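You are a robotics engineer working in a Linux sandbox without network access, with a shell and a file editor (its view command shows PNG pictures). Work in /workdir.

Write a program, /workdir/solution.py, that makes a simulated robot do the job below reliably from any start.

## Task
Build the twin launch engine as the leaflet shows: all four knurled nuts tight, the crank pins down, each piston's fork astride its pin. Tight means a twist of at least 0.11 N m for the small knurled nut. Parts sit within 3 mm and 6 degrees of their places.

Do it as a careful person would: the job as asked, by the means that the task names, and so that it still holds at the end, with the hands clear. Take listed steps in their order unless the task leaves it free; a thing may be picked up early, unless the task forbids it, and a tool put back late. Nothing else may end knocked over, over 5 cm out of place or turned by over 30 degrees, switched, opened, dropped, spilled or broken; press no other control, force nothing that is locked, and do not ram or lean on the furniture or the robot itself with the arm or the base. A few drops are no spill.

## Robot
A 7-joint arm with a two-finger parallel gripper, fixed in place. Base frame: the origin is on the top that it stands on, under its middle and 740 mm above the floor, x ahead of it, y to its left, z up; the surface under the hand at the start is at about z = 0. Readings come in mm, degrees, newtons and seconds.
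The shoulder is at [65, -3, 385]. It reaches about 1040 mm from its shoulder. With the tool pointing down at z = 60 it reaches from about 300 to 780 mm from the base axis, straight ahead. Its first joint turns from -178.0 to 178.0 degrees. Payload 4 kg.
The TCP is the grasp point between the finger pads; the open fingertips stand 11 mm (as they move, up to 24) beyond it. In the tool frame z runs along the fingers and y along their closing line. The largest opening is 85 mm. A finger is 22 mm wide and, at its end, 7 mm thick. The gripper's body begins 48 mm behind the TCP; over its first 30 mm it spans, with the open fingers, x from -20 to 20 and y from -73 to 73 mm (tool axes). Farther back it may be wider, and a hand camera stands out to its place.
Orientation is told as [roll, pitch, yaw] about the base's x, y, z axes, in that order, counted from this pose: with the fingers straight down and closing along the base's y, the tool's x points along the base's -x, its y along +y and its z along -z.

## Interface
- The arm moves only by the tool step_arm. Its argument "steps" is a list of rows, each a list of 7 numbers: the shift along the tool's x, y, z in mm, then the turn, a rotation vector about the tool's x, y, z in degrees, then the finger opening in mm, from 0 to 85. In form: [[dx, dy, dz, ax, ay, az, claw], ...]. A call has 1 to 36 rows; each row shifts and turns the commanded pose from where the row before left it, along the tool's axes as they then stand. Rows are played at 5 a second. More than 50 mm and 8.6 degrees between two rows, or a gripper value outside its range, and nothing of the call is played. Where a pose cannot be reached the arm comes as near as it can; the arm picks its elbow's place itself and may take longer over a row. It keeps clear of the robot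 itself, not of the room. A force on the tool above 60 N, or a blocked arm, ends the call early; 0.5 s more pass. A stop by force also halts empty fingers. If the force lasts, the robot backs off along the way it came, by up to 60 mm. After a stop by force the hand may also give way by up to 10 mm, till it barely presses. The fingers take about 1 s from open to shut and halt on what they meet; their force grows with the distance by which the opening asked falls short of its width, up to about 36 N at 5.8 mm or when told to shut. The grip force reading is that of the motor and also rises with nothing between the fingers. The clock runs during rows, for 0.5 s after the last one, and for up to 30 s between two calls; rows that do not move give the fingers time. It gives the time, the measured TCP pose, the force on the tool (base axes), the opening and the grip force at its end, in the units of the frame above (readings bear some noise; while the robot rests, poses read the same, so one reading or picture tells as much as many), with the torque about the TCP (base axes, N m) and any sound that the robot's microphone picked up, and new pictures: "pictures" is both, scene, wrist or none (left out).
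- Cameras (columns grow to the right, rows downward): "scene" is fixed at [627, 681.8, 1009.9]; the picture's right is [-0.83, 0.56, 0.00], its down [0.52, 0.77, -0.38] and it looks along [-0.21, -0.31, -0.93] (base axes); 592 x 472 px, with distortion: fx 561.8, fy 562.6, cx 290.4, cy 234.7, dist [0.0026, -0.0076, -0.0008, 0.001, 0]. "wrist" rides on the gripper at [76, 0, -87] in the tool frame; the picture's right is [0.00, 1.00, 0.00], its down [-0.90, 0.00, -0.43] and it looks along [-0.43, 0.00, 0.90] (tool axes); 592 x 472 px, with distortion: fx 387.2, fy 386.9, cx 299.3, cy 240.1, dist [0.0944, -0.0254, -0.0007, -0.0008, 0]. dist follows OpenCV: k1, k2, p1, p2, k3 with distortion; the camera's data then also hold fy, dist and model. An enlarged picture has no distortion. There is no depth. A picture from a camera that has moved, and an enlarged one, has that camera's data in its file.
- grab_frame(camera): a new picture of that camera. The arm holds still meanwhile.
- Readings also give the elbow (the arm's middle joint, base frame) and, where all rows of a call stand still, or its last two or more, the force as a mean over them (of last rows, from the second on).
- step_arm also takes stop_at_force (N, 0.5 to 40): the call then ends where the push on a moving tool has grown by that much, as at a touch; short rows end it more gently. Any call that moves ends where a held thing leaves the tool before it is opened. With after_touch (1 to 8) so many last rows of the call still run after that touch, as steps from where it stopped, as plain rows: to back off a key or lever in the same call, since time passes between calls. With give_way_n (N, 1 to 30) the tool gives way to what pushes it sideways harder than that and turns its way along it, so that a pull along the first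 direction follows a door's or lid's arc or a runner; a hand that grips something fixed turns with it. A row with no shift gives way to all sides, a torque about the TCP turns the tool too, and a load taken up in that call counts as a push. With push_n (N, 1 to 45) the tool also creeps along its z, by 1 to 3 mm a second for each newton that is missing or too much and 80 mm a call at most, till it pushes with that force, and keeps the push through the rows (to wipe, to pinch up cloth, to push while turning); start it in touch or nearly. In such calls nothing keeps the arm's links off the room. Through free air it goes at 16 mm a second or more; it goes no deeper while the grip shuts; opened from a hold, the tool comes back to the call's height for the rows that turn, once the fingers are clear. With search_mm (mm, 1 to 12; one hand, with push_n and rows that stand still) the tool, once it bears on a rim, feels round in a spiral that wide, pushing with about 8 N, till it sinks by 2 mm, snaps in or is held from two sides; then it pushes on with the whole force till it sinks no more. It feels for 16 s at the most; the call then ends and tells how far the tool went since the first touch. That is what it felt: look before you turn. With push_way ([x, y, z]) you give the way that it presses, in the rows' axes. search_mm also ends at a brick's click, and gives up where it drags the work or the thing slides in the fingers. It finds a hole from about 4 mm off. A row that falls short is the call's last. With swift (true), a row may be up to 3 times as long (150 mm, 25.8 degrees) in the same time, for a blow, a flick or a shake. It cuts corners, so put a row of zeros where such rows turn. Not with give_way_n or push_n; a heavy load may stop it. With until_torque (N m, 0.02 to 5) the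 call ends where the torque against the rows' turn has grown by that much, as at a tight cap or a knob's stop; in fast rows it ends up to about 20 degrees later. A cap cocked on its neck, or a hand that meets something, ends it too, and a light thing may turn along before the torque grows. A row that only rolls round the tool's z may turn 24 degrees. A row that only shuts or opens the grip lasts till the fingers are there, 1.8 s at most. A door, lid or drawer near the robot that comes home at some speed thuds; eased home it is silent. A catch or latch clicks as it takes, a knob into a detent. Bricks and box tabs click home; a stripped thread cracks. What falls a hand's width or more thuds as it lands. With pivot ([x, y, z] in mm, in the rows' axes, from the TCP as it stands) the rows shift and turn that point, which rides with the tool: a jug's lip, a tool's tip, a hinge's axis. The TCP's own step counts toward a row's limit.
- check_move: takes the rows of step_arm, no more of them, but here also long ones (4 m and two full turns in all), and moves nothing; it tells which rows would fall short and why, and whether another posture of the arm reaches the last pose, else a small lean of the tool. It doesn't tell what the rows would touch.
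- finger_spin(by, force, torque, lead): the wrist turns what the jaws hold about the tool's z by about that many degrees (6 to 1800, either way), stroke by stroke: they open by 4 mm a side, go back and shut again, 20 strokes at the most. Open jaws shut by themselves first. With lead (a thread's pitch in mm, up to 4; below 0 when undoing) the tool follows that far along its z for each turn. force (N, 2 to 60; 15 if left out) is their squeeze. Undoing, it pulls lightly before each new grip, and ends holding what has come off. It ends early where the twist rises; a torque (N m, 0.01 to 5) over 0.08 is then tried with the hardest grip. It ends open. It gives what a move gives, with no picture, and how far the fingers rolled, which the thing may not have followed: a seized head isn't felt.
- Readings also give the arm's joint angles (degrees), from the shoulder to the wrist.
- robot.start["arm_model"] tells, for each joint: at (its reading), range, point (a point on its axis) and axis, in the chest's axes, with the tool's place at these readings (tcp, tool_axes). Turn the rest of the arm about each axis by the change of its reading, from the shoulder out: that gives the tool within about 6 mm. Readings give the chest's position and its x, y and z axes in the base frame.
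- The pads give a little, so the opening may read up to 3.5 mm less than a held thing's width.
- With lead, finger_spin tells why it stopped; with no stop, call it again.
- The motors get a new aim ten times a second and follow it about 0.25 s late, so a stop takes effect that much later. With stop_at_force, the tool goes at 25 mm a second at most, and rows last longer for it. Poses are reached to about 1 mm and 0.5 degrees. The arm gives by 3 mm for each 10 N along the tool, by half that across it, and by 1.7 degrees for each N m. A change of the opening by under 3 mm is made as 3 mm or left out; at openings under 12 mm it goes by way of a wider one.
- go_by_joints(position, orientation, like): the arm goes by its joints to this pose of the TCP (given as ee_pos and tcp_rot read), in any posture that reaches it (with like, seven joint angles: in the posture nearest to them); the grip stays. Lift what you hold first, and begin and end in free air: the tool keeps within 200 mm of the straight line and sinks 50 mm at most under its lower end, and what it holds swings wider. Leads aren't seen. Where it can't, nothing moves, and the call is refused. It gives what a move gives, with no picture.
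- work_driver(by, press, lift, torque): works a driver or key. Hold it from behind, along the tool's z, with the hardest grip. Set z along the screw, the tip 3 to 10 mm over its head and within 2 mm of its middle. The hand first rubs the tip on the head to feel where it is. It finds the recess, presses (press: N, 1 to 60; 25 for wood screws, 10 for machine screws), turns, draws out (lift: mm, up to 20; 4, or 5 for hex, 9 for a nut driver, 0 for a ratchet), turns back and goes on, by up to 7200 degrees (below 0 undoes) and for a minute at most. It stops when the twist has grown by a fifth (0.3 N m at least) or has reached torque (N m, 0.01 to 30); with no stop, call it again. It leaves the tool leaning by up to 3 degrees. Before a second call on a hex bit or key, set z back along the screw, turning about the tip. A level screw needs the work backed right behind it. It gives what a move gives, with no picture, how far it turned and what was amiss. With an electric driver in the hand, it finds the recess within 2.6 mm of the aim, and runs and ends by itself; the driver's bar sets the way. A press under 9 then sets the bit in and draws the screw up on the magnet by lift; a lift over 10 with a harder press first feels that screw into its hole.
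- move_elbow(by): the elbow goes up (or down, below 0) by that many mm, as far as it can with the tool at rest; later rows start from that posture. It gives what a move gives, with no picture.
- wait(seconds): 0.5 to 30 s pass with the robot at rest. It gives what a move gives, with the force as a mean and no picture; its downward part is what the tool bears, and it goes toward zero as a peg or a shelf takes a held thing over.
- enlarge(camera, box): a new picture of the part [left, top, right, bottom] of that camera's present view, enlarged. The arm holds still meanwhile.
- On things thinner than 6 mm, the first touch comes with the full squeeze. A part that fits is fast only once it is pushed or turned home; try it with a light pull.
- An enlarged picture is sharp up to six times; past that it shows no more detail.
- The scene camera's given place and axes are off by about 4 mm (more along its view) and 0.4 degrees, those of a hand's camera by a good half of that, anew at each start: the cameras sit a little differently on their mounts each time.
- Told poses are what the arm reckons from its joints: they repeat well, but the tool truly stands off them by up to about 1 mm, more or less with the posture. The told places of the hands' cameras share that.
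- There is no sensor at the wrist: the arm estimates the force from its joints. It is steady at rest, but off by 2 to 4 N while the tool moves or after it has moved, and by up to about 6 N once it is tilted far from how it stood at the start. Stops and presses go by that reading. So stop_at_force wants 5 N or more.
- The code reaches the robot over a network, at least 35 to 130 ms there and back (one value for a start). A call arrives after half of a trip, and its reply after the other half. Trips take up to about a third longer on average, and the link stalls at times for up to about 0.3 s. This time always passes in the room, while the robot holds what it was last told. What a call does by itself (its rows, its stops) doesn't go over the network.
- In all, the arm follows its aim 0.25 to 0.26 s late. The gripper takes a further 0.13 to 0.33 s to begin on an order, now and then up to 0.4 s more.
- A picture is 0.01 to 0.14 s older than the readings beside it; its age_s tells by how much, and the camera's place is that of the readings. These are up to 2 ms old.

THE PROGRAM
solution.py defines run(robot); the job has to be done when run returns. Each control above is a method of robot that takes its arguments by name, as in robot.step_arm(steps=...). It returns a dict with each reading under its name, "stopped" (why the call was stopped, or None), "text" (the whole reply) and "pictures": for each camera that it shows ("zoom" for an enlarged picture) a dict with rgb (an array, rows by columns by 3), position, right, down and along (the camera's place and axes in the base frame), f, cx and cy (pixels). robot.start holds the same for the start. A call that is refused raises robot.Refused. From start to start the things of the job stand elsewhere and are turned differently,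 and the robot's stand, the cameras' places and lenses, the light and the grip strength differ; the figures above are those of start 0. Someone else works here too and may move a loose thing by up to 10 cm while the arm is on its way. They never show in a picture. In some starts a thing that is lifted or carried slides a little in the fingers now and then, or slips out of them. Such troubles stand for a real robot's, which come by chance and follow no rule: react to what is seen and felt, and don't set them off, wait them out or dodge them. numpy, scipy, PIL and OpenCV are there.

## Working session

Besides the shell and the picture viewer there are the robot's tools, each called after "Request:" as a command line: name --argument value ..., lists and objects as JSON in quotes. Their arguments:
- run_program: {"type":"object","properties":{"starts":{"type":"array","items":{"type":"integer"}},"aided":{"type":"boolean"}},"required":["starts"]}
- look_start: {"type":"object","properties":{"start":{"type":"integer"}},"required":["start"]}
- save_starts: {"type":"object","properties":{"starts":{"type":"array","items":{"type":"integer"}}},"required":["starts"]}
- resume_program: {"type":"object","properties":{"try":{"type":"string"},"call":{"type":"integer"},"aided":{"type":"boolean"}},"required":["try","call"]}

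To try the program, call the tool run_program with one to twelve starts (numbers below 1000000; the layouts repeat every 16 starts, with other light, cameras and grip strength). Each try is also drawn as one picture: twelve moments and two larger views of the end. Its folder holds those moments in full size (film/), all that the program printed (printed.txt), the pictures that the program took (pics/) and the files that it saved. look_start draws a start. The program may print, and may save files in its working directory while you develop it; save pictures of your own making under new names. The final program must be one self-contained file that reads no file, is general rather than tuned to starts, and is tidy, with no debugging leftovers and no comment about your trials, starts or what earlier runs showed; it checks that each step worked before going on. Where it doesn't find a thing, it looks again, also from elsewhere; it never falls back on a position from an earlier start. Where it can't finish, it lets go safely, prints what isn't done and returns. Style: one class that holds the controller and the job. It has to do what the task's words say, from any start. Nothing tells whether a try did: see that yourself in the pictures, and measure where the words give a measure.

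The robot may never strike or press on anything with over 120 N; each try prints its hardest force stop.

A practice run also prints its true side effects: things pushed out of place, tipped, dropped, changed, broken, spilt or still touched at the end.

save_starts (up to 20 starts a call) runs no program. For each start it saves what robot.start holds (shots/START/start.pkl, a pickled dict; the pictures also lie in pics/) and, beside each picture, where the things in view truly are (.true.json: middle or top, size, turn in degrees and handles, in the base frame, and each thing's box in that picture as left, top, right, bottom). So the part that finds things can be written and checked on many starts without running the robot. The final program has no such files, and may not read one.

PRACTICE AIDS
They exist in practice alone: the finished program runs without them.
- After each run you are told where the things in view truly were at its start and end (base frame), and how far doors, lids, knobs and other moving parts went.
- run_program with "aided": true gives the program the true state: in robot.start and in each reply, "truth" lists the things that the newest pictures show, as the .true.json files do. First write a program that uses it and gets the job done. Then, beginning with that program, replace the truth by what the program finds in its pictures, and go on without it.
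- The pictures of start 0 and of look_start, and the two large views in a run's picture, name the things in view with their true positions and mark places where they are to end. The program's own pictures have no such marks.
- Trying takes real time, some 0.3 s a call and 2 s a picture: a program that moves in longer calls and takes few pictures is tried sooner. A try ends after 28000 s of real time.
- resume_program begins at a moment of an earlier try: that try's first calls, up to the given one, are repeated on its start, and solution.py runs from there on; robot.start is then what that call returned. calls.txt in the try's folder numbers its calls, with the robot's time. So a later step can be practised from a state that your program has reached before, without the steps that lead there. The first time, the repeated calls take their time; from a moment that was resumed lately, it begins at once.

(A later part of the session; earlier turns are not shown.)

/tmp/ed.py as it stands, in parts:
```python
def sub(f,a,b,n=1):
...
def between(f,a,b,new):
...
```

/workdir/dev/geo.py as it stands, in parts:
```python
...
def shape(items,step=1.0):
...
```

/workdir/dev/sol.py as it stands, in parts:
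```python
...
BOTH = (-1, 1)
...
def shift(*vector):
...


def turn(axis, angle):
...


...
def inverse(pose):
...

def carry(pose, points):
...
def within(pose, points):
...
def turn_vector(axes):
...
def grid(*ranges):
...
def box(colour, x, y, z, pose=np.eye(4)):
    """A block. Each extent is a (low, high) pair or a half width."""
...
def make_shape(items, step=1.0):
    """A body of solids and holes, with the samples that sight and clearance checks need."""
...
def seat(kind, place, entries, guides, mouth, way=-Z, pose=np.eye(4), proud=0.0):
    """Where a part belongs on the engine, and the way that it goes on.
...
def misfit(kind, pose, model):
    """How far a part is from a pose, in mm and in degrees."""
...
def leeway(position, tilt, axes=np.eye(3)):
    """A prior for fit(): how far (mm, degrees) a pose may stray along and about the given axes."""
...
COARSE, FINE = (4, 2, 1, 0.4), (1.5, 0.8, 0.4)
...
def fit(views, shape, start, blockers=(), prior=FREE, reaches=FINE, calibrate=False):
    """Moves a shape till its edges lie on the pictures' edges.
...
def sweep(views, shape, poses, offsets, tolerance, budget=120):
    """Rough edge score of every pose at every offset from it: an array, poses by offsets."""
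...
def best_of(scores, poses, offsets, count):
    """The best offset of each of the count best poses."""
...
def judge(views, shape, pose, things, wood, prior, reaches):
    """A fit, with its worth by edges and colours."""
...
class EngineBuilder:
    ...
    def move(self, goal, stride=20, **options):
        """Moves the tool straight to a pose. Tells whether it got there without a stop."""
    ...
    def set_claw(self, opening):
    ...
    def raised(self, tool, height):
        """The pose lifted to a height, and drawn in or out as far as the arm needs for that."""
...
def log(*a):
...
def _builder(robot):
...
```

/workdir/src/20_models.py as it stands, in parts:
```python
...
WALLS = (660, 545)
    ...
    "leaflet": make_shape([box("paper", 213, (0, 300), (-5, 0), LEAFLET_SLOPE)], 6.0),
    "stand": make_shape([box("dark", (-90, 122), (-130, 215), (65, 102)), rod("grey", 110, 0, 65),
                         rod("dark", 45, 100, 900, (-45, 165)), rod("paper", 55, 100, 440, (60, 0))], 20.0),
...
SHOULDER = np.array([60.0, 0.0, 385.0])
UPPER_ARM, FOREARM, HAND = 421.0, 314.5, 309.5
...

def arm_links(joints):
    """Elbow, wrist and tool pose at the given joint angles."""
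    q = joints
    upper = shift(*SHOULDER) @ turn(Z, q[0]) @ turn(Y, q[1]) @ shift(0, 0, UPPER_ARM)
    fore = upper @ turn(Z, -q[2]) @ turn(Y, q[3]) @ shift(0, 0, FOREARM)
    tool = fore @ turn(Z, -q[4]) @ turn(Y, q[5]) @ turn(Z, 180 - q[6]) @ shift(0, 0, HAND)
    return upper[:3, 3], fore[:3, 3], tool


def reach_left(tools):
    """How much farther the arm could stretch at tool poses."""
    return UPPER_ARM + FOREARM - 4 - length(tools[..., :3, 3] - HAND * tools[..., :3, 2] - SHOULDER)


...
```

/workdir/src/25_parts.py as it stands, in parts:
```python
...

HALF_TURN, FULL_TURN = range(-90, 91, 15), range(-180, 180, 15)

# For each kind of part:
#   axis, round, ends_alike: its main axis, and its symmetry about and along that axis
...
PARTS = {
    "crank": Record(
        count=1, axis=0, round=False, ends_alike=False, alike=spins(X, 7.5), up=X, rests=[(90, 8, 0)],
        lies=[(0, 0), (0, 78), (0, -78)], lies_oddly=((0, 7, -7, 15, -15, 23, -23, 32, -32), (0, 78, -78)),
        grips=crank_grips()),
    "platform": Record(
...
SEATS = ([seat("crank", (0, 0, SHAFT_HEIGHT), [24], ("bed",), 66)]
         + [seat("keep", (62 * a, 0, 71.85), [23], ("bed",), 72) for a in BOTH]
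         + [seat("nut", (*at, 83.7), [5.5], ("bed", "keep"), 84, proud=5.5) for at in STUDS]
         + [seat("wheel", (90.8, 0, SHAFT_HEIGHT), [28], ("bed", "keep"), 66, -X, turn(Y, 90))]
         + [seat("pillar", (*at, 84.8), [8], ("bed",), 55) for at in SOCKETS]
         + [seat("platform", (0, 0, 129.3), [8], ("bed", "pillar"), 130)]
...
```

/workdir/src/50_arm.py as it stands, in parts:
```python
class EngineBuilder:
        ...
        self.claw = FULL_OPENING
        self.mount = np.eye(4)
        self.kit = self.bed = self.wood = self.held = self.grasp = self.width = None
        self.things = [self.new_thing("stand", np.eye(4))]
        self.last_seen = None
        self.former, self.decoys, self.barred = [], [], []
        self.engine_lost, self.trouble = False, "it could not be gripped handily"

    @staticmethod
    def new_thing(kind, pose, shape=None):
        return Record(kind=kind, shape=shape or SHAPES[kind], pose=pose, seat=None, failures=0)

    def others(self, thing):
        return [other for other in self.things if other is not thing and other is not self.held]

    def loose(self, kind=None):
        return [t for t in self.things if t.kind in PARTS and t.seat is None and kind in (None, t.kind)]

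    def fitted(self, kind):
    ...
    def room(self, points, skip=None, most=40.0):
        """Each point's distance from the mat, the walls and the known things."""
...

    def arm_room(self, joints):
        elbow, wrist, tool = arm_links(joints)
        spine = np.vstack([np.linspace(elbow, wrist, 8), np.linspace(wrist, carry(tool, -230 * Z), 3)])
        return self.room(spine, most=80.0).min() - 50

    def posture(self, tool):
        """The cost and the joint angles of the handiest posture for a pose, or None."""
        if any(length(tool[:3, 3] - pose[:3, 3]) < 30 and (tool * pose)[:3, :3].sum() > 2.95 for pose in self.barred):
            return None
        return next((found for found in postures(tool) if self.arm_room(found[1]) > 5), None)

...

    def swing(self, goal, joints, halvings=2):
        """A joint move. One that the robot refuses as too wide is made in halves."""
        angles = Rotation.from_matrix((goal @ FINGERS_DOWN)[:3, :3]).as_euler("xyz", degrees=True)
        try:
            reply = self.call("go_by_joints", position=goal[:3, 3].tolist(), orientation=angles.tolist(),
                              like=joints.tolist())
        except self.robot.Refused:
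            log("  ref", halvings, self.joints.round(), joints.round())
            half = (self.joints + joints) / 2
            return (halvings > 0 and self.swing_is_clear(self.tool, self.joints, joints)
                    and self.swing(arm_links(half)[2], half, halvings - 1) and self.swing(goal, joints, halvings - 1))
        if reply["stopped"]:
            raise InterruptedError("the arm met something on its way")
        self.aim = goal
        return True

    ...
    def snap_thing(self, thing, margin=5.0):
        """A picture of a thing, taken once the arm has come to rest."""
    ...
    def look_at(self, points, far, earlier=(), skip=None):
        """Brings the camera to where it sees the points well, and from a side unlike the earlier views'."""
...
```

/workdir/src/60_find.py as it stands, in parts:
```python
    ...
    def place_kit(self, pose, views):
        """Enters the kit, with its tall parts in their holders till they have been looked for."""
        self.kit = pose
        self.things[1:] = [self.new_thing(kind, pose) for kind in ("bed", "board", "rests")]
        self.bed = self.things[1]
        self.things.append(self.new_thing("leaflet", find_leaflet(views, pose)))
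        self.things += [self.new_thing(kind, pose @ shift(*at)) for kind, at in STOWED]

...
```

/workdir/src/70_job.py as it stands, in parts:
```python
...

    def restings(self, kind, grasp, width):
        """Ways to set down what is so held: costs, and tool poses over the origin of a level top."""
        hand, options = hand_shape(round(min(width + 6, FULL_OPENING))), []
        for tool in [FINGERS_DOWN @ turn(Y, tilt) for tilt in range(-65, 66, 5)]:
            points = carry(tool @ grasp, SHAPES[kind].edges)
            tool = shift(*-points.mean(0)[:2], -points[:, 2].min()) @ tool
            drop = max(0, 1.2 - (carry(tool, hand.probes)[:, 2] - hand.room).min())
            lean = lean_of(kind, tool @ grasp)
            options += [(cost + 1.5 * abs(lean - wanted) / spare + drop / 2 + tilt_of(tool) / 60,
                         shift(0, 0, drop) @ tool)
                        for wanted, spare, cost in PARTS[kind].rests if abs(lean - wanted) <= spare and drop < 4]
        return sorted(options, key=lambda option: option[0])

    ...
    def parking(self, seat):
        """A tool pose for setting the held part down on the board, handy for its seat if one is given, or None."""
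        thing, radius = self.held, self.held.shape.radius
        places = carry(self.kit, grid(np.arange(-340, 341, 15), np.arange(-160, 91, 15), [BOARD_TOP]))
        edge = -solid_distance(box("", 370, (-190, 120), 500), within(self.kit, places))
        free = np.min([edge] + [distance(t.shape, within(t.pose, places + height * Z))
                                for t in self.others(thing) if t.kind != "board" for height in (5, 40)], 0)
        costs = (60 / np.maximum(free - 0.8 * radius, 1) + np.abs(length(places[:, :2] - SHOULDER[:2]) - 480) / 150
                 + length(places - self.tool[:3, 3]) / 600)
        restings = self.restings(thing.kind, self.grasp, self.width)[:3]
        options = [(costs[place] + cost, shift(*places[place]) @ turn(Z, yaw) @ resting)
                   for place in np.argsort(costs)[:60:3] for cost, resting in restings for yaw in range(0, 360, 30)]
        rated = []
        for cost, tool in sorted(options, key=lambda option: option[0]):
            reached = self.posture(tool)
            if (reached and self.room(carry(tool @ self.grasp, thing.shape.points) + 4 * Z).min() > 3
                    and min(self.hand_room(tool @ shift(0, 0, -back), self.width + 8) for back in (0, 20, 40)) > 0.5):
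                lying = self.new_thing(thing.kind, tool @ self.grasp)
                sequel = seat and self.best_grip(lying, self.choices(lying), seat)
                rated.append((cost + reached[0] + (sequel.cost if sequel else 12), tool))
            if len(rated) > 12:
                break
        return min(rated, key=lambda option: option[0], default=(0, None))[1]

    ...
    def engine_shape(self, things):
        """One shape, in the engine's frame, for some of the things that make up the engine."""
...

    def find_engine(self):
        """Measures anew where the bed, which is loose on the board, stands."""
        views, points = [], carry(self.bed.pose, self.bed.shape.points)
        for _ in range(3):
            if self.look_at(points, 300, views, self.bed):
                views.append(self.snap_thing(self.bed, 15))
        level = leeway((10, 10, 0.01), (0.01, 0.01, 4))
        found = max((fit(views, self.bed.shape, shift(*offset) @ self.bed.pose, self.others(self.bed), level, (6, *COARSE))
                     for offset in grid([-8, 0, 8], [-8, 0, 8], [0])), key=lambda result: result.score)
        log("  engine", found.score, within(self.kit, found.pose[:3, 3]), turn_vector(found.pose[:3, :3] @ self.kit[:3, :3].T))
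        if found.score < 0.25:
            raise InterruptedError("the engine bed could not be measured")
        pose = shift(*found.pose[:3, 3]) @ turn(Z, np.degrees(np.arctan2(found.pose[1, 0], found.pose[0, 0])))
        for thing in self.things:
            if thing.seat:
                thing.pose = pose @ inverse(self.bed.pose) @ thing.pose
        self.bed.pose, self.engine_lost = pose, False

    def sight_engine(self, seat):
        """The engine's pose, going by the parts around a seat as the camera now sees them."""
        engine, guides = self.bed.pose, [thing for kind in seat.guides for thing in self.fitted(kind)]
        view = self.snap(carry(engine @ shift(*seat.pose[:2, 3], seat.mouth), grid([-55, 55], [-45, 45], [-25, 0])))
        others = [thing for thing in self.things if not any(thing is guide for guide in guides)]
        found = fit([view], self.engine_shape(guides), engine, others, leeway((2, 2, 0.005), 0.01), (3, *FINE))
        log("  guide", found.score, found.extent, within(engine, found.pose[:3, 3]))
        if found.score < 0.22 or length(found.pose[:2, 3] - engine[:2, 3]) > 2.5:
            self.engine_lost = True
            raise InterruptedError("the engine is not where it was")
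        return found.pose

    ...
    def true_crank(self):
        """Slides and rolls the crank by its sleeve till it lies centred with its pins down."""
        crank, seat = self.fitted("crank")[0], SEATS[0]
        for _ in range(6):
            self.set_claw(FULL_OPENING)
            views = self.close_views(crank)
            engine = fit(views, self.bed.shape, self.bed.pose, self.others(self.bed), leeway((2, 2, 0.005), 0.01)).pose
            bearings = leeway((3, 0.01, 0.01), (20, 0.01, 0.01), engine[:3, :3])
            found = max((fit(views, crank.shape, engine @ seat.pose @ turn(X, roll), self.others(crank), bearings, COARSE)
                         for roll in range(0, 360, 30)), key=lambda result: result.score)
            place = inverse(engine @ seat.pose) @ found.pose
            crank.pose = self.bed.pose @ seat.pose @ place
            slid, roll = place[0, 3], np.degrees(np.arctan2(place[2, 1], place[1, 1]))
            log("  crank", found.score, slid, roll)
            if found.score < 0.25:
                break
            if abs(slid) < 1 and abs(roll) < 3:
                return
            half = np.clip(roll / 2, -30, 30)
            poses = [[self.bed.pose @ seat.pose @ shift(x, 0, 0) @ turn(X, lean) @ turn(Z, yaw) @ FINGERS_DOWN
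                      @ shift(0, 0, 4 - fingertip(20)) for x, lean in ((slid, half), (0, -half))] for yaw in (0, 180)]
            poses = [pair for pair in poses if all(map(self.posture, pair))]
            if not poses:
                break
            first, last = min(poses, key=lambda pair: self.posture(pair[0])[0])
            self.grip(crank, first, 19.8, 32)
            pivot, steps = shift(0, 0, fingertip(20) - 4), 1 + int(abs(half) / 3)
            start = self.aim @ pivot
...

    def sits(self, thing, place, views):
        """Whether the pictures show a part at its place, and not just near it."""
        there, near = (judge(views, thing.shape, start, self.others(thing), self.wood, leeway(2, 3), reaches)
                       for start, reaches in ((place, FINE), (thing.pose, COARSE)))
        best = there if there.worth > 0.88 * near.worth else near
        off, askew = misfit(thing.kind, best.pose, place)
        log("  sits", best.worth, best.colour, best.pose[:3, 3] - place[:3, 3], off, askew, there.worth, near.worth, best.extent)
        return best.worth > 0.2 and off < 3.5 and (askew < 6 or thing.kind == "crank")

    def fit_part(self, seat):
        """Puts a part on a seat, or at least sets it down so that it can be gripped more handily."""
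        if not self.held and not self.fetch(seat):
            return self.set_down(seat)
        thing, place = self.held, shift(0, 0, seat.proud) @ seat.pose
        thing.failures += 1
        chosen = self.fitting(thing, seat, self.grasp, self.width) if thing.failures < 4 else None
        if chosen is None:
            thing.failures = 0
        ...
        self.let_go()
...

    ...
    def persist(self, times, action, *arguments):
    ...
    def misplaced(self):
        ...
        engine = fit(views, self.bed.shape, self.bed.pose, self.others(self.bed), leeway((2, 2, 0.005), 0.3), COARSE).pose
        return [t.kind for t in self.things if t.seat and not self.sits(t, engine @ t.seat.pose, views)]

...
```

Request:
resume_program --try "043_start58" --call 71

```text
start 58: the program ran to its end; ended at 236 s after 34 calls; force stops 0; side effects: lt head0 is still touched; picture: runs/044_start58/film.png
truly, at the start (base frame, mm): bright twin crank middle [590.0, 61.0, 30.0], turned 135.0 degrees; brass bearing keep middle [815.0, -102.0, 18.0], turned -140.0 degrees; brass bearing keep middle [815.0, -228.0, 18.0], turned -165.0 degrees; maroon disc wheel middle [422.0, 108.0, 48.0], turned -44.0 degrees; turned pillar middle [701.0, -117.0, 61.0], turned 135.0 degrees; turned pillar middle [665.0, -152.0, 61.0], turned 135.0 degrees; turned pillar middle [668.0, -83.0, 61.0], turned 135.0 degrees; turned pillar middle [632.0, -119.0, 61.0], turned 135.0 degrees; maroon cylinder platform middle [636.0, -264.0, 24.0], turned 135.0 degrees; lagged cylinder middle [351.0, 104.0, 38.0], turned 128.0 degrees; fork-ended piston middle [318.0, 64.0, 87.0], turned 135.0 degrees; brass gland head middle [326.0, -61.0, 15.0], turned -19.0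 degrees; lagged cylinder middle [388.0, 313.0, 38.0], turned -10.0 degrees; fork-ended piston middle [255.0, 127.0, 87.0], turned 135.0 degrees; brass gland head middle [288.0, 301.0, 13.0], turned 150.0 degrees; small knurled nut middle [646.0, -178.0, 18.0], turned -146.0 degrees
truly, at the end (base frame, mm): bright twin crank middle [590.0, 61.0, 30.0], turned 135.0 degrees; brass bearing keep middle [815.0, -102.0, 18.0], turned -140.0 degrees; brass bearing keep middle [815.0, -228.0, 18.0], turned -165.0 degrees; maroon disc wheel middle [422.0, 108.0, 48.0], turned -44.0 degrees; turned pillar middle [701.0, -117.0, 61.0], turned 135.0 degrees; turned pillar middle [665.0, -152.0, 61.0], turned 135.0 degrees; turned pillar middle [668.0, -83.0, 61.0], turned 135.0 degrees; turned pillar middle [632.0, -119.0, 61.0], turned 135.0 degrees; maroon cylinder platform middle [636.0, -264.0, 24.0], turned 135.0 degrees; lagged cylinder middle [351.0, 104.0, 38.0], turned 128.0 degrees; fork-ended piston middle [318.0, 64.0, 87.0], turned 135.0 degrees; brass gland head middle [499.0, -79.0, 403.0], turned -84.0 degrees; lagged cylinder middle [388.0, 313.0, 38.0], turned -10.0 degrees; fork-ended piston middle [255.0, 127.0, 87.0], turned 135.0 degrees; brass gland head middle [288.0, 301.0, 13.0], turned 150.0 degrees; small knurled nut middle [646.0, -178.0, 18.0], turned -146.0 degrees
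```

```bash
cd /workdir; grep -v -e '!' -e found -e back runs/044_start58/log.txt | sed -e 's/\.00\?//g' -e 's/dev.*tilt/tilt/' | cut -c1-170
```

```text
1|44 d12 OK [-34 -4 11 118 154 -73 -98] [-34 -4 11 118 154 -61 -98] tilt 25 at [353 -126 397] -> [-34 -4 11 118 154 -62 -99]
3|46 d18 OK [-34 -4 12 118 154 -73 -99] [-34 -4 12 118 154 -55 -99] tilt 26 at [367 -153 399] -> [-34 -5 11 118 154 -56 -98]
5|48 d24 OK [-34 -5 12 118 154 -73 -99] [-34 -5 12 118 154 -49 -99] tilt 28 at [380 -180 405] -> [-35 -5 11 119 154 -50 -99]
7|50 d30 OK [-34 -5 12 119 154 -73 -98] [-34 -5 12 119 154 -43 -98] tilt 32 at [392 -207 415] -> [-35 -6 11 119 154 -43 -98]
9|53 d36 OK [-34 -6 12 119 154 -74 -98] [-34 -6 12 119 154 -38 -98] tilt 36 at [402 -234 427] -> [-35 -6 11 119 154 -38 -98]
11|56 d50 OK [-34 -6 11 119 154 -74 -98] [-34 -6 11 119 154 -24 -98] tilt 46 at [420 -294 464] -> [-37 -6 10 120 154 -24 -98]
13|60 A OK [-35 -6 10 120 154 -74 -98] [46 13 68 114 134 -22 -85] tilt 44 at [582 -105 424] -> [51 11 73 116 136 -22 -85]
13|61   ref 4 [51 11 73 116 136 -22 -85] [-9 15 0 85 0 75 -37]
13|61   ref 3 [51 11 73 116 136 -22 -85] [21 13 36 100 68 27 -61]
13|61   ref 2 [51 11 73 116 136 -22 -85] [36 12 55 108 102 2 -73]
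15|63   ref 2 [35 10 53 109 106 4 -76] [21 13 36 100 68 27 -61]
18|67 True [-8 15 2 85 -0 75 -36]
19|68 d12 OK [-8 15 2 85 -0 75 -36] [-8 15 2 85 -0 63 -36] tilt 17 at [562 -81 441] -> [-8 15 2 85 -1 63 -36]
21|70 d18 OK [-8 15 2 85 -0 75 -36] [-8 15 2 85 -0 57 -36] tilt 23 at [591 -87 453] -> [-8 15 2 85 -1 57 -36]
23|72 d24 OK [-7 15 3 85 -1 75 -36] [-7 15 3 85 -1 51 -36] tilt 29 at [618 -95 467] -> [-8 15 3 85 -1 51 -35]
25|74 d30 OK [-7 15 3 85 -1 75 -36] [-7 15 3 85 -1 45 -36] tilt 35 at [645 -102 486] -> [-7 15 4 85 -1 46 -35]
27|77 d36 OK [-7 14 4 85 -1 75 -35] [-7 14 4 85 -1 39 -35] tilt 41 at [669 -109 506] -> [-7 14 4 85 -2 40 -34]
29|80 d50 OK [-6 14 5 85 -1 75 -35] [-6 14 5 85 -1 25 -35] tilt 55 at [717 -120 563] -> [-6 14 5 85 -2 25 -34]
```

```bash
cd /workdir/dev; cp -r ../src ../bak/src_039; cat > e1.py <<'E'
from ed import *
sub('20_models.py','''    "stand": make_shape(''','''    "sill": make_shape([box("paper", (615, WALLS[0]), (-800, 90), (405, 455))], 20.0),
    "stand": make_shape(''')
sub('60_find.py','("bed", "board", "rests")]','("bed", "board", "rests", "sill")]')
between('20_models.py','def arm_links(joints):','def reach_left','''def arm_links(joints):
    """The poses of elbow, wrist and tool at the given joint angles. Elbow and wrist bend about y."""
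    q = joints
    elbow = shift(*SHOULDER) @ turn(Z, q[0]) @ turn(Y, q[1]) @ shift(0, 0, UPPER_ARM) @ turn(Z, -q[2])
    wrist = elbow @ turn(Y, q[3]) @ shift(0, 0, FOREARM) @ turn(Z, -q[4])
    return elbow, wrist, wrist @ turn(Y, q[5]) @ turn(Z, 180 - q[6]) @ shift(0, 0, HAND)


''')
between('50_arm.py','    def arm_room','    def posture','''    def arm_room(self, joints):
        """The room left around the forearm and the wrist, whose joints stand out to both sides."""
        elbow, wrist, tool = arm_links(joints)
        rails = [np.linspace(carry(elbow, 45 * side * Y), wrist[:3, 3], 8) for side in BOTH]
        spine = np.vstack([*rails, carry(wrist, [-35 * Y, 35 * Y]), carry(tool, [-270 * Z, -230 * Z])])
        return self.room(spine, most=80.0).min() - 50

''')
sub('50_arm.py','halvings=2):','halvings=4):')
sub('70_job.py','''    def restings(self, kind, grasp, width):''','''    @staticmethod
    def restings(kind, grasp, width, rests=None):''')
sub('70_job.py','''                        for wanted, spare, cost in PARTS[kind].rests if abs(lean - wanted) <= spare and drop < 4]''',
'''                        for wanted, spare, cost in rests or PARTS[kind].rests
                        if abs(lean - wanted) <= spare and drop < (9 if rests else 4)]''')
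sub('70_job.py','''        restings = self.restings(thing.kind, self.grasp, self.width)[:3]
''','''        hold = thing.kind, self.grasp, self.width
        restings = (self.restings(*hold) or self.restings(*hold, ANY_REST))[:3]
''')
sub('25_parts.py','''HALF_TURN, FULL_TURN = range(-90, 91, 15), range(-180, 180, 15)
''','''HALF_TURN, FULL_TURN = range(-90, 91, 15), range(-180, 180, 15)
ANY_REST = [(lean, 45, 0) for lean in (0, 90, 180)]
''')
sub('70_job.py','''        crank, seat = self.fitted("crank")[0], SEATS[0]
''','''        crank, seat = self.fitted("crank")[0], SEATS[0]
        before, springback = 90, 0
''')
sub('70_job.py','''            half = np.clip(roll / 2, -30, 30)
''','''            before, springback = roll, springback + 0.7 * roll * (abs(before) < 20 and abs(roll) < 20)
            half = np.clip((roll + springback) / 2, -30, 30)
''')
between('70_job.py','    def find_engine','    def sight_engine','''    def find_engine(self):
        """Measures anew where the bed, which is loose on the board, stands."""
        bed, others, level = self.bed, self.others(self.bed), leeway((10, 10, 0.01), (0.01, 0.01, 4))
        pose, offsets = bed.pose, grid(*[np.arange(-110, 111, 4)] * 2, [0])
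        others = [thing for thing in others if not thing.seat]
        for margin in (15, 110, 15):
            views, engine = [], self.new_thing("bed", pose, self.engine_shape([bed, *filter(attrgetter("seat"), self.things)]))
            for _ in range(3):
                if self.look_at(carry(pose, bed.shape.points), 285 + margin, views, bed):
                    views.append(self.snap_thing(engine, margin))
            starts = [shift(*offset) @ pose for offset in grid([-8, 0, 8], [-8, 0, 8], [0])]
            if margin > 15:
                poses = [pose @ turn(Z, yaw) for yaw in range(-40, 41, 4)]
                starts = best_of(sweep(views, engine.shape, poses, offsets, 4, 250), poses, offsets, 4)
            found = max((fit(views, engine.shape, start, others, level, (6, *COARSE)) for start in starts),
                        key=lambda result: result.score)
            log("  engine", found.score, within(self.kit, found.pose[:3, 3]), turn_vector(found.pose[:3, :3] @ self.kit[:3, :3].T))
            if found.score > 0.3:
                pose = shift(*found.pose[:3, 3]) @ turn(Z, np.degrees(np.arctan2(found.pose[1, 0], found.pose[0, 0])))
                if margin == 15:
                    break
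        else:
            raise InterruptedError("the engine bed could not be measured")
        for thing in self.things:
            if thing.seat:
                thing.pose = pose @ inverse(bed.pose) @ thing.pose
        bed.pose, self.engine_lost = pose, False

''') if 0 else None
E
python e1.py; cat ed.py; grep -h "engine " ../runs/0[23]*/log.txt | head; cat t_all.py
```

```text
def sub(f,a,b,n=1):
    f='/workdir/src/'+f; s=open(f).read(); assert s.count(a)>=1,(f,a); assert n!=1 or s.count(a)==1,(f,a,s.count(a)); open(f,'w').write(s.replace(a,b))
def between(f,a,b,new):
    f='/workdir/src/'+f; s=open(f).read(); assert s.count(a)==1,(a,s.count(a)); i=s.index(a); j=s.index(b,i+1); open(f,'w').write(s[:i]+new+s[j:])
441|507 TROUBLE the engine is not where it was
467|531 TROUBLE the engine is not where it was
471|533 TROUBLE the engine is not where it was
475|536 TROUBLE the engine is not where it was
811|1155 TROUBLE the engine is not where it was
826|1178   engine 0.35 [0.70 0.13 -0.00] [0.00 -0.00 -0.01]
833|1188 TROUBLE the engine is not where it was
848|1211   engine 0.35 [0.54 0.13 -0.00] [-0.00 0.03 -0.01]
855|1219 TROUBLE the engine is not where it was
870|1242   engine 0.34 [0.72 0.04 -0.00] [-0.00 0.03 -0.00]
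import sys; sys.path.insert(0,'/workdir/dev')
from surv import *
from fake import Fake
import sol
sol.log=lambda *a: None
def offline(s, detect=True):
    b=EngineBuilder(Fake(shift(400,0,350)@FINGERS_DOWN)); d=load(s); b.kit=d.kit; b.mount=d.mount; b.wood=wood_colour(d.far,d.kit)
    if detect:
        b.things=[b.new_thing(t.kind,t.pose) for t in d.things]; b.bed=b.things[1]; b.search(d.far,GROUND)
        pickle.dump([(t.kind,t.pose) for t in b.things if t.kind!='cloth'],open(f'/tmp/det{s}.pkl','wb'))
    else:
        b.things=[b.new_thing(k,p) for k,p in pickle.load(open(f'/tmp/det{s}.pkl','rb'))]; b.bed=b.things[1]
    return b,d
if __name__=='__main__':
  for s in map(int,sys.argv[2:]):
    t0=time.time(); b,d=offline(s, sys.argv[1]=='det'); out='L%d %.0fs missing %s: '%(s,time.time()-t0,b.missing())
    p,R=bedframe(s); T=[(t['name'],within(frame(p,R),np.array(t['centre'],float))) for t in things(s)]
    NM=dict(crank='crank',keep='keep',wheel='wheel',cylinder='lagged',head='head')
    for t in b.loose():
        if t.kind in NM:
            m=within(b.kit,carry(t.pose,t.shape.middle)); e=min([m-q for n,q in T if NM[t.kind] in n],key=length)
            if length(e)>3: out+='[ERR %s %s] '%(t.kind,e.round())
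    for seat in SEATS:
        if not b.loose(seat.kind): continue
        t=min(b.loose(seat.kind),key=lambda t:length(t.pose[:3,3]-b.kit[:3,3])); t0=time.time()
        lv=squared(t.kind,t.pose)
        if lv is not None: t.pose=lv
        p=b.plan(t,seat)
        if p is None or not p.direct or p.cost>5 or time.time()-t0>8:
            out+='%s%s l%.0f %s (%.0fs) | '%(seat.kind,within(b.kit,t.pose[:3,3]).round().astype(int).tolist(),lean_of(t.kind,t.pose),p and '%.1f%s w%.0f+%.0f t%.0f'%(p.cost,'' if p.direct else ' PARK',p.width,p.opening-p.width,angle_between(p.tool[:3,2],-Z)),time.time()-t0)
        t.pose=b.kit@seat.pose; t.seat=seat
    print(out,flush=True)
```

```bash
cd /workdir/dev; grep -l "engine 0.35" ../runs/0[23]*/log.txt; cat > e2.py <<'E'
from ed import *
between('70_job.py','''            if self.look_at(points, 300, views, self.bed):''','''        log("  engine"''','''            if self.look_at(points, 330, views, self.bed):
                views.append(self.snap_thing(self.bed, 60))
        bed, level = self.bed, leeway((10, 10, 0.01), (0.01, 0.01, 4))
        poses, offsets = [bed.pose @ turn(Z, yaw) for yaw in range(-30, 31, 3)], grid(*[np.arange(-104, 105, 4)] * 2, [0])
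        starts = [bed.pose] + best_of(sweep(views, bed.shape, poses, offsets, 4, 250), poses, offsets, 4)
        found = max((fit(views, bed.shape, start, self.others(bed), level, (6, *COARSE)) for start in starts),
                    key=lambda result: result.score)
''')
between('70_job.py','''    def sits(self''','''    def fit_part''','''    def sits(self, thing, place, views, plainly=True):
        """Whether the pictures show a part at its place. One that shows only in part is held to less."""
        there, near = (judge(views, thing.shape, start, self.others(thing), self.wood, leeway(2, 3), reaches)
                       for start, reaches in ((place, FINE), (thing.pose, COARSE)))
        best = there if there.worth > 0.88 * near.worth else near
        off, askew = misfit(thing.kind, best.pose, place)
        log("  sits", best.worth, best.colour, best.pose[:3, 3] - place[:3, 3], off, askew, there.worth, near.worth, best.extent)
        return off < 3.5 and (best.worth > 0.2 and (askew < 6 or thing.kind == "crank") if plainly else best.worth > 0.14)

''')
sub('70_job.py','engine @ t.seat.pose, views)]','engine @ t.seat.pose, views, False)]')
E
python e2.py; cat > ex_eng.py <<'E'


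def run(robot):
    b = _builder(robot)
    b.set_claw(85)
    for d, a in (((60, -40, 0), 10), ((-70, 60, 0), -20), ((3, 2, 0), 1)):
        old = b.bed.pose; new = shift(*d) @ old @ turn(Z, a)
        for t in b.things:
            if t.seat: t.pose = new @ inverse(old) @ t.pose
        b.bed.pose = new
        b.move(b.raised(b.aim, 400))
        ok = b.persist(2, b.find_engine)
        log(ok, within(old, b.bed.pose[:3, 3]))
        new = old; old = b.bed.pose
        for t in b.things:
            if t.seat: t.pose = new @ inverse(old) @ t.pose
        b.bed.pose = new
E
./build.sh ex_eng.py ../runs/039_start60/state_0470.pkl 2>&1 || (cd ..; dev/build.sh dev/ex_eng.py runs/039_start60/state_0470.pkl); cat build.sh
```

```text
../runs/034_start25/log.txt
base64: ../runs/039_start60/state_0470.pkl: No such file or directory
cat: ex_eng.py: No such file or directory
#!/bin/bash
# usage: build.sh [dev override file [state pickle]]
cd /workdir; cat src/*.py dev/devtools.py > dev/sol.py; cp dev/sol.py solution.py
if [ -n "$2" ]; then echo "_STATE = '$(base64 -w0 $2)'" >> solution.py; else echo "_STATE = None" >> solution.py; fi
if [ -n "$1" ]; then cat "$1" >> solution.py; fi
```

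```bash
cd /workdir; sed -i 's/    b.set_claw(85)/    b.aim = b.tool; b.move(shift(0, 0, 60) @ b.aim); b.set_claw(85)/' dev/ex_eng.py; dev/build.sh dev/ex_eng.py runs/039_start60/state_0470.pkl; tail -18 solution.py | head -5
```

```text
_STATE = 'gASVIx4AAAAAAAB9lCiMBmpvaW50c5SMFm51bXB5Ll9jb3JlLm11bHRpYXJyYXmUjAxfcmVjb25zdHJ1Y3SUk5SMBW51bXB5lIwHbmRhcnJheZSTlEsAhZRDAWKUh5RSlChLAUsHhZRoBYwFZHR5cGWUk5SMAmY4lImIh5RSlChLA4wBPJROTk5K/////0r/////SwB0lGKJQziamZmZmZkwwM3MzMzMzE1AmpmZmZmZuT9mZmZmZoZTQGZmZmZmZhRAmpmZmZlZTEAzMzMzMzMqQJR0lGKMB29wZW5pbmeUR0A+szMzMzMzjARkb25llEsGjAZmb3JtZXKUXZQojAVjcmFua5RoBGgHSwCFlGgJh5RSlChLAUsESwSGlGgRiUOAhwGQ//9v7L/JkJLG7CHav4K/2Vgutcq/dTVelKZAf0Cf/z2rxVjdP0OzFlPdV+m/YESs9NvM2b8SNmb6bCZlQBOVc3yjFEW/b4Ynxh8N3b/bF/CBZIPsP4S3q1LLcTxAAAAAAAAAAAAAAAAAAAAAAAAAAAAAAAAAAAAAAAAA8D+UdJRihpRoGmgEaAdLAIWUaAmHlFKUKEsBSwRLBIaUaBGJQ4DKesSy8aTmvxErHqcylOO/wXAPt2We1r/4Hnaha4V8QCVP07ZJnOY/3TTcLkGf47/LW3pztZrWv5LniUpQPw/AL6GBy+okRL/SLAuVPvrfv77yC5cjuOs/ZXmdZCt6UEAAAAAAAAAAAAAAAAAAAAAAAAAAAAAAAAAAAAAAAADwP5R0lGKGlIwEa2VlcJRoBGgHSwCFlGgJh5RSlChLAUsESwSGlGgRiUOA+A/bXYSR1D/U1VSQaU3uvzd/GKoj7vW+5TJvyaRvhUDwv16QaU3uP4HjJV6EkdQ/FV1QWvuF576Ghn99+v8EQCK1/NqJL/I+VDZabaH88L6lS9n////vP9eGe4Yq8DJAAAAAAAAAAAAAAAAAAAAAAAAAAAAAAAAAAAAAAAAA8D+UdJRihpRoKWgEaAdLAIWUaAmHlFKUKEsBSwRLBIaUaBGJQ4DKesSy8aTmv+5eBT5KnOa/rfPHtG93I7+WFxNXYUN/QCVP07ZJnOY/KyjEfPGk5r9VR8jwtqJHP14fFynS2kfAL6GBy+okRL+Qq+p2zJI6P6kia27//+8/xjbLPALzUUAAAAAAAAAAAAAAAAAAAAAAAAAAAAAAAAAAAAAAAADwP5R0lGKGlGgpaARoB0sAhZRoCYeUUpQoSwFLBEsEhpRoEYlDgNhmVjuEVuc/Z2/3HtLk5b/iB8vFGU8MPwpQwenK9IdA6bViHdLk5T/f2V88hFbnPyt87eia1xA/KbCiNmm1ZMBN4Vx7ntgVvyj2mXipyuS+iP0b/v//7z87xZ8U9GQzQAAAAAAAAAAAAAAAAAAAAAAAAAAAAAAAAAAAAAAAAPA/lHSUYoaUaCloBGgHSwCFlGgJh5RSlChLAUsESwSGlGgRiUOAynrEsvGk5r/uXgU+Spzmv63zx7RvdyO/2YHHzW7HeUAlT9O2SZzmPysoxHzxpOa/VUfI8LaiRz/6SSKp/PNDQC+hgcvqJES/kKvqdsySOj+pImtu///vP2Ht7Ush7lFAAAAAAAAAAAAAAAAAAAAAAAAAAAAAAAAAAAAAAAAA8D+UdJRihpSMA251dJRoBGgHSwCFlGgJh5RSlChLAUsESwSGlGgRiUOABTOeKu0B578+NhL1pT3mP932ZyzMS6++zO56J5a9gkCLShL1pT3mvzYsnirtAee/gWGAuE3Boz7AljJL24thwKaziWTRipG+DAKdvUP6sT6X6v/////vPwTcGR484zJAAAAAAAAAAAAAAAAAAAAAAAAAAAAAAAAAAAAAAAAA8D+UdJRihpRoRmgEaAdLAIWUaAmHlFKUKEsBSwRLBIaUaBGJQ4Baikpk///vv3A3nYZBekg/rfPHtG93I79irFTqXxiAQPrZjy0ne0i/QEKC3v7/779VR8jwtqJHP2q9QNgYa0DAfMy4rlplI7+RPbHFpKNHP6kia27//+8/Q3/EDN1IVkAAAAAAAAAAAAAAAAAAAAAAAAAAAAAAAAAAAAAAAADwP5R0lGKGlGhGaARoB0sAhZRoCYeUUpQoSwFLBEsEhpRoEYlDgGo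H4Cw7p+a/iZ3fsP+Z5j/KS3fY2la3vgYZiH2DZYVAu4/fsP+Z5r8l/t4sO6fmv97m3pGXb84+NTVeAcR1cMAM6B4Bs3i6PgMv3vfKyc0+Xfb+////7z8bIBs7428yQAAAAAAAAAAAAAAAAAAAAAAAAAAAAAAAAAAAAAAAAPA/lHSUYoaUaEZoBGgHSwCFlGgJh5RSlChLAUsESwSGlGgRiUOA8qiOwolA57/KAJtAKPzlPzh1I30wOZ++9tmvg3k8h0BMBptAKPzlv06kjsKJQOe/AXcvPCeCnT6vCin3tBdqwCpBwJYeUWO+pgFqgFBypT7I+P/////vP/ojDT3d7TJAAAAAAAAAAAAAAAAAAAAAAAAAAAAAAAAAAAAAAAAA8D+UdJRihpRoRmgEaAdLAIWUaAmHlFKUKEsBSwRLBIaUaBGJQ4CpRn/PT5zQP7gO/jtH5+4/rfPHtG93I7/655K97VV+QBi06KtG5+6/iOgo+U+c0D9VR8jwtqJHP8Z3IVJXR0/AE+DXj7gWSD/oyq6i1fMGv6kia27//+8/418nEvRJVkAAAAAAAAAAAAAAAAAAAAAAAAAAAAAAAAAAAAAAAADwP5R0lGKGlGhGaARoB0sAhZRoCYeUUpQoSwFLBEsEhpRoEYlDgJTG7YhZ6Oa/c920AP1X5j+gBQgPMy+1vqeX+Om0Q4dAAQO1AP1X5r8tuO2IWejmv5kPdbjk5Ks+r5Qbxi8jcMDp5r8b8rSVviWHSE2mxrg+y9f/////7z+ZlGsHTbsbQAAAAAAAAAAAAAAAAAAAAAAAAAAAAAAAAAAAAAAAAPA/lHSUYoaUaEZoBGgHSwCFlGgJh5RSlChLAUsESwSGlGgRiUOAnkZ/z0+c0L+5Dv47R+fuv63zx7RvdyO/BsNdS820ekAZtOirRufuP33oKPlPnNC/VUfI8LaiRz/uq/j5tWNLQBPg14+4Fki/pMquotXzBj+pImtu///vP9415xv8Q1ZAAAAAAAAAAAAAAAAAAAAAAAAAAAAAAAAAAAAAAAAA8D+UdJRihpRoRmgEaAdLAIWUaAmHlFKUKEsBSwRLBIaUaBGJQ4AvCrlDWh3mv+4rp+DEOr0/39h/MaHW5j+9W0cSajaKQNvhiiFkiOY/H5qIwTzKvb8+LB13GWrmPzpf3vKzK1nABFIiyhTexD/c1ZFYZ5LvPzbWZrfnB/Y+NS1ie07XI0AAAAAAAAAAAAAAAAAAAAAAAAAAAAAAAAAAAAAAAADwP5R0lGKGlGWMCWxhc3Rfc2VlbpROjANraXSUaARoB0sAhZRoCYeUUpQoSwFLBEsEhpRoEYlDgMp6xLLxpOa/7l4FPkqc5r+t88e0b3cjv9SDzMeThXxAJU/Ttkmc5j8rKMR88aTmv1VHyPC2okc/uCErfc+gD8AvoYHL6iREv5Cr6nbMkjo/qSJrbv//7z/d5hFHQVG3vwAAAAAAAAAAAAAAAAAAAAAAAAAAAAAAAAAAAAAAAPA/lHSUYowFbW91bnSUaARoB0sAhZRoCYeUUpQoSwFLBEsEhpRoEYlDgEPMirf6/+8/j9edicKTP7/fpLhKkPVhP8rlk//e/dU/e1vvrIn1Pj93tg5g7P/vP8aSvj8rnXE/+M64m5o4wj+1qeWs3flhv9B5A1cSnHG/PgbQkef/7z/ryVb2gZARwAAAAAAAAAAAAAAAAAAAAAAAAAAAAAAAAAAAAAAAAPA/lHSUYowEd29vZJRoBGgHSwCFlGgJh5RSlChLAUsDhZRoDowCZjSUiYiHlFKUKEsDaBJOTk5K/////0r/////SwB0lGKJQwwAAEtDAAAuQwAA+kKUdJRijANhaW2UaARoB0sAhZRoCYeUUpQoSwFLBEsEhpRoEYlDgBW/SEfd6O4/B1wUMyamobySBpPBfZDQvzz6vCeiloBAof6dbzIMobwAAAAAAADwv9nccEKIRYI81Y+Amm1bZMCSBpPBfZDQvwAAAAAAAAAAFb9IR93o7r/jBghwOG9QQAAAAAAAAAAAAAAAAAAAAAAAAAAAAAAAAAAAAAAAAPA/lHSUYowEY2xhd5RHQD7mZmZmZmaMBWdyYXNwlGgEaAdLAIWUaAmHlFKUKEsBSwRLBIaUaBGJQ4DrbYAygGmxv4DTJJsLYNC/6b46hrDb7r8ARTN+xSUQQAJ9BdDc6O4/l+oz2H6Q0L/MIGQK1spBPwDor9T2z8A/PIf4xuv2z7/ew0a5Nc7tv2JKQDCg8dA/SJcE2K0HOUAAAAAAAAAAAAAAAAAAAAAAAAAAAAAAAAAAAAAAAADwP5R0lGKMBXdpZHRolEdAMOZmZmZmZowFY2FsbHOUTdYBjAZ0aGluZ3OUXZQofZQojARraW5klIwFc3RhbmSUjARwb3NllGg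EaAdLAIWUaAmHlFKUKEsBSwRLBIaUaBGJQ4AAAAAAAADwPwAAAAAAAAAAAAAAAAAAAAAAAAAAAAAAAAAAAAAAAAAAAAAAAAAA8D8AAAAAAAAAAAAAAAAAAAAAAAAAAAAAAAAAAAAAAAAAAAAAAAAAAPA/AAAAAAAAAAAAAAAAAAAAAAAAAAAAAAAAAAAAAAAAAAAAAAAAAADwP5R0lGKMBHNlYXSUTowIZmFpbHVyZXOUSwCMBGhlbGSUiYwGc29saWRzlE51fZQoaK2MA2JlZJRor2iDaLZOaLdLAGi4iWi5TnV9lChorYwFYm9hcmSUaK9og2i2Tmi3SwBouIlouU51fZQoaK2MBXJlc3RzlGivaINotk5ot0sAaLiJaLlOdX2UKGitjAdsZWFmbGV0lGivaARoB0sAhZRoCYeUUpQoSwFLBEsEhpRoEYlDgIXdRMSfDOe/v4hGlI8y5r+t88e0b3cjv36n2yRt5nNAsQIUDo8y5j+/M9WLnwznv1VHyPC2okc/GkxUt90UaMBb152Yl+ZDv6Wrrc0dTDs/qSJrbv//7z/0XaLIUSCZPwAAAAAAAAAAAAAAAAAAAAAAAAAAAAAAAAAAAAAAAPA/lHSUYmi2Tmi3SwBouIlouU51fZQoaK2MBnBpbGxhcpRor2gEaAdLAIWUaAmHlFKUKEsBSwRLBIaUaBGJQ4DKesSy8aTmv+5eBT5KnOa/rfPHtG93I78Z1kmF+rKDQCVP07ZJnOY/KyjEfPGk5r9VR8jwtqJHP2qf1EmvOl3AL6GBy+okRL+Qq+p2zJI6P6kia27//+8/5iDBxxRCTkAAAAAAAAAAAAAAAAAAAAAAAAAAAAAAAAAAAAAAAADwP5R0lGJotk5ot0sAaLiJaLlOdX2UKGitaMlor2gEaAdLAIWUaAmHlFKUKEsBSwRLBIaUaBGJQ4DKesSy8aTmv+5eBT5KnOa/rfPHtG93I788GVElnM2EQCVP07ZJnOY/KyjEfPGk5r9VR8jwtqJHP7n/F/VAYlTAL6GBy+okRL+Qq+p2zJI6P6kia27//+8/+4PJcXw/TkAAAAAAAAAAAAAAAAAAAAAAAAAAAAAAAAAAAAAAAADwP5R0lGJotk5ot0sAaLiJaLlOdX2UKGitaMlor2gEaAdLAIWUaAmHlFKUKEsBSwRLBIaUaBGJQ4DKesSy8aTmv+5eBT5KnOa/rfPHtG93I792UVVt6KiCQCVP07ZJnOY/KyjEfPGk5r9VR8jwtqJHP1sIszhM7VTAL6GBy+okRL+Qq+p2zJI6P6kia27//+8/GsSlAGI+TkAAAAAAAAAAAAAAAAAAAAAAAAAAAAAAAAAAAAAAAADwP5R0lGJotk5ot0sAaLiJaLlOdX2UKGitaMlor2gEaAdLAIWUaAmHlFKUKEsBSwRLBIaUaBGJQ4DKesSy8aTmv+5eBT5KnOa/rfPHtG93I7+ZlFwNisODQCVP07ZJnOY/KyjEfPGk5r9VR8jwtqJHP1LR7Me7KUjAL6GBy+okRL+Qq+p2zJI6P6kia27//+8/Lyeuqsk7TkAAAAAAAAAAAAAAAAAAAAAAAAAAAAAAAAAAAAAAAADwP5R0lGJotk5ot0sAaLiJaLlOdX2UKGitjAZwaXN0b26UaK9oBGgHSwCFlGgJh5RSlChLAUsESwSGlGgRiUOAynrEsvGk5r/uXgU+Spzmv63zx7RvdyO/LYaA33awcUAlT9O2SZzmPysoxHzxpOa/VUfI8LaiRz+3Utc0N51YQC+hgcvqJES/kKvqdsySOj+pImtu///vP/rzL+hdnihAAAAAAAAAAAAAAAAAAAAAAAAAAAAAAAAAAAAAAAAA8D+UdJRiaLZOaLdLAGi4iWi5TnV9lChorWjmaK9oBGgHSwCFlGgJh5RSlChLAUsESwSGlGgRiUOAynrEsvGk5r/uXgU+Spzmv63zx7RvdyO/L/knxvBqa0AlT9O2SZzmPysoxHzxpOa/VUfI8LaiRz8v87GEjUFkQC+hgcvqJES/kKvqdsySOj+pImtu///vP6/FAf4JgihAAAAAAAAAAAAAAAAAAAAAAAAAAAAAAAAAAAAAAAAA8D+UdJRiaLZOaLdLAGi4iWi5TnV9lChorYwIcGxhdGZvcm2UaK9oBGgHSwCFlGgJh5RSlChLAUsESwSGlGgRiUOAynrEsvGk5r/uXgU+Spzmv63zx7RvdyO/AddlTMPLgkAlT9O2SZzmPysoxHzxpOa/VUfI8LaiRz/H946joqxswC+hgcvqJES/kKvqdsySOj+pImtu///vP65PqJHUFzhAAAAAAAAAAAAAAAAAAAAAAAAAAAAAAAAAAAAAAAAA8D+UdJRiaLZOaLdLAGi4iWi5TnV9lChorYwFY2xvdGiUaK9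og2i2Tmi3SwBouIlouV2UfZQojAZjb2xvdXKUaP2MBXJvdW5klImMBWJldmVslEcAAAAAAAAAAGivaARoB0sAhZRoCYeUUpQoSwFLBEsEhpRoEYlDgAAAAAAAAPA/AAAAAAAAAAAAAAAAAAAAAAAAAAAAQH7AAAAAAAAAAAAAAAAAAADwPwAAAAAAAAAAAAAAAADAYkAAAAAAAAAAAAAAAAAAAAAAAAAAAAAA8D8AAAAAAAAkQAAAAAAAAAAAAAAAAAAAAAAAAAAAAAAAAAAAAAAAAPA/lHSUYowEaGFsZpRoBGgHSwCFlGgJh5RSlChLAUsDhZRoEYlDGAAAAAAAgFFAAAAAAAAAVkAAAAAAAAAkQJR0lGJ1YXV9lChorWgaaK9oBGgHSwCFlGgJh5RSlChLAUsESwSGlGgRiUOAol6lfSKk5r+Dxfn7wpXmv6xnzyGFNqK/UHaNF3KBfECE8ss0GZ3mP26ch2Yknea/FTmK967Kob8Eq+KF1kMNwHDWCpjSE0S/UWcqlX91qb//ru9c3fXvP/dhIdYoelBAAAAAAAAAAAAAAAAAAAAAAAAAAAAAAAAAAAAAAAAA8D+UdJRiaLZLAGi3SwBouIlouU51fZQoaK2MBXdoZWVslGivaARoB0sAhZRoCYeUUpQoSwFLBEsEhpRoEYlDgI+fvhEh8Oa/fy8NkrhP5j8Lsik+AFB8v9eEHgkazGtAGbw1CQBQ5r90xXDz5e/mv5MF3n8rH3o/IgvBafJILsAQcZTV/KVAv2pkI3CdO4M/O6JeQKP/7z/rIJ0tib8lQAAAAAAAAAAAAAAAAAAAAAAAAAAAAAAAAAAAAAAAAPA/lHSUYmi2Tmi3SwBouIlouU51fZQoaK2MCGN5bGluZGVylGivaARoB0sAhZRoCYeUUpQoSwFLBEsEhpRoEYlDgEwf1yl8zOa/W3SedWp05j/sKFNRV69CP0bFP4EmYoJAvr1A82N05r/jXzdQb8zmv6CFQslTAG6/fUdb3z1TVUDQTIvkY7lhvy5lO5kQp2i/7RxmmPH/7z9IDWT4/ycpQAAAAAAAAAAAAAAAAAAAAAAAAAAAAAAAAAAAAAAAAPA/lHSUYmi2Tmi3SwBouIlouU51fZQoaK1qIAEAAGivaARoB0sAhZRoCYeUUpQoSwFLBEsEhpRoEYlDgCyIRcdbmOW/atX9Z0yd5z+jT1i/bfhlP4OU1eins3VAQ/1r70Od579BMG7hG5jlv9ljiwMtLX6/JflXjSB7dECZqkDmJLZtv0elx9yWeHy/aGEKi7//7z9za4vH3zopQAAAAAAAAAAAAAAAAAAAAAAAAAAAAAAAAAAAAAAAAPA/lHSUYmi2Tmi3SwBouIlouU51fZQoaK1oKWivaARoB0sAhZRoCYeUUpQoSwFLBEsEhpRoEYlDgMp6xLLxpOa/7l4FPkqc5r+t88e0b3cjv5YXE1dhQ39AJU/Ttkmc5j8rKMR88aTmv1VHyPC2okc/Xh8XKdLaR8AvoYHL6iREv5Cr6nbMkjo/qSJrbv//7z/GNss8AvNRQAAAAAAAAAAAAAAAAAAAAAAAAAAAAAAAAAAAAAAAAPA/lHSUYmi2SwFot0sAaLiJaLlOdX2UKGitaClor2gEaAdLAIWUaAmHlFKUKEsBSwRLBIaUaBGJQ4DKesSy8aTmv+5eBT5KnOa/rfPHtG93I7/ZgcfNbsd5QCVP07ZJnOY/KyjEfPGk5r9VR8jwtqJHP/pJIqn880NAL6GBy+okRL+Qq+p2zJI6P6kia27//+8/Ye3tSyHuUUAAAAAAAAAAAAAAAAAAAAAAAAAAAAAAAAAAAAAAAADwP5R0lGJotksCaLdLAGi4iWi5TnV9lChorYwEaGVhZJRor2gEaAdLAIWUaAmHlFKUKEsBSwRLBIaUaBGJQ4A+rL4E6jDov6wWivZ98uQ/tGJDBBPpYj880G9bUcl4QJbvOaYw8OS/BTHR+Acv6L/fZLCyGn2bP8ABetvW82FAXBizJ9LHkz9dv9Ie5TuTP0uKbqUG/e8/mI0YUt95KUAAAAAAAAAAAAAAAAAAAAAAAAAAAAAAAAAAAAAAAADwP5R0lGJotk5ot0sAaLiJaLlOdX2UKGitaj0BAABor2gEaAdLAIWUaAmHlFKUKEsBSwRLBIaUaBGJQ4ApRzApi0/ivzzAAekbO+o/YVTtFSH0mb/0Q+7iLWpyQI15OwRePeq/K8eanOZQ4r8ge3OiuFlMPxAkFq29SXJAp9DSrgtCjL8j4J0G6MmVPw1oBoRd/e8/dqOcuU0hKEAAAAAAAAAAAAAAAAAAAAAAAAAAAAAAAAAAAAAAAADwP5R0lGJotk5ot0sAaLiJaLlOdX2UKGitaEZor2gEaAdLAIWUaAmHlFKUKEs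BSwRLBIaUaBGJQ4DKesSy8aTmv+5eBT5KnOa/rfPHtG93I78Z9uSj0LR6QCVP07ZJnOY/KyjEfPGk5r9VR8jwtqJHP6B/CvszY0tAL6GBy+okRL+Qq+p2zJI6P6kia27//+8/YZsoIvzjVEAAAAAAAAAAAAAAAAAAAAAAAAAAAAAAAAAAAAAAAADwP5R0lGJotksFaLdLAGi4iWi5TnV9lChorWhGaK9oBGgHSwCFlGgJh5RSlChLAUsESwSGlGgRiUOAynrEsvGk5r/uXgU+Spzmv63zx7RvdyO/60WYlmEYgEAlT9O2SZzmPysoxHzxpOa/VUfI8LaiRz+46S7XmmtAwC+hgcvqJES/kKvqdsySOj+pImtu///vP8bkBRPd6FRAAAAAAAAAAAAAAAAAAAAAAAAAAAAAAAAAAAAAAAAA8D+UdJRiaLZLA2i3SwBouIlouU51fZQoaK1oRmivaARoB0sAhZRoCYeUUpQoSwFLBEsEhpRoEYlDgD3HlyekYXC/Yxb/gMiidb93QHz40f/vvz6j7B4qWIBAbULBvjbl7r+PBqWZc6vQP8b+i1WOXGQ/ovGFgrZrZMCngf6NJKvQP3+U0SYf5e4/siu8auEneb9U2OYRpq00QAAAAAAAAAAAAAAAAAAAAAAAAAAAAAAAAAAAAAAAAPA/lHSUYmi2Tmi3SwBouIlouU51fZQoaK1oRmivaARoB0sAhZRoCYeUUpQoSwFLBEsEhpRoEYlDgMp6xLLxpOa/7l4FPkqc5r+t88e0b3cjvwwbGhbxVX5AJU/Ttkmc5j8rKMR88aTmv1VHyPC2okc/FKQPUdlHT8AvoYHL6iREv5Cr6nbMkjo/qSJrbv//7z9mxWgY9OlUQAAAAAAAAAAAAAAAAAAAAAAAAAAAAAAAAAAAAAAAAPA/lHSUYmi2SwRot0sAaLiJaLlOdWV1Lg=='


def run(robot):
    b = _builder(robot)
```

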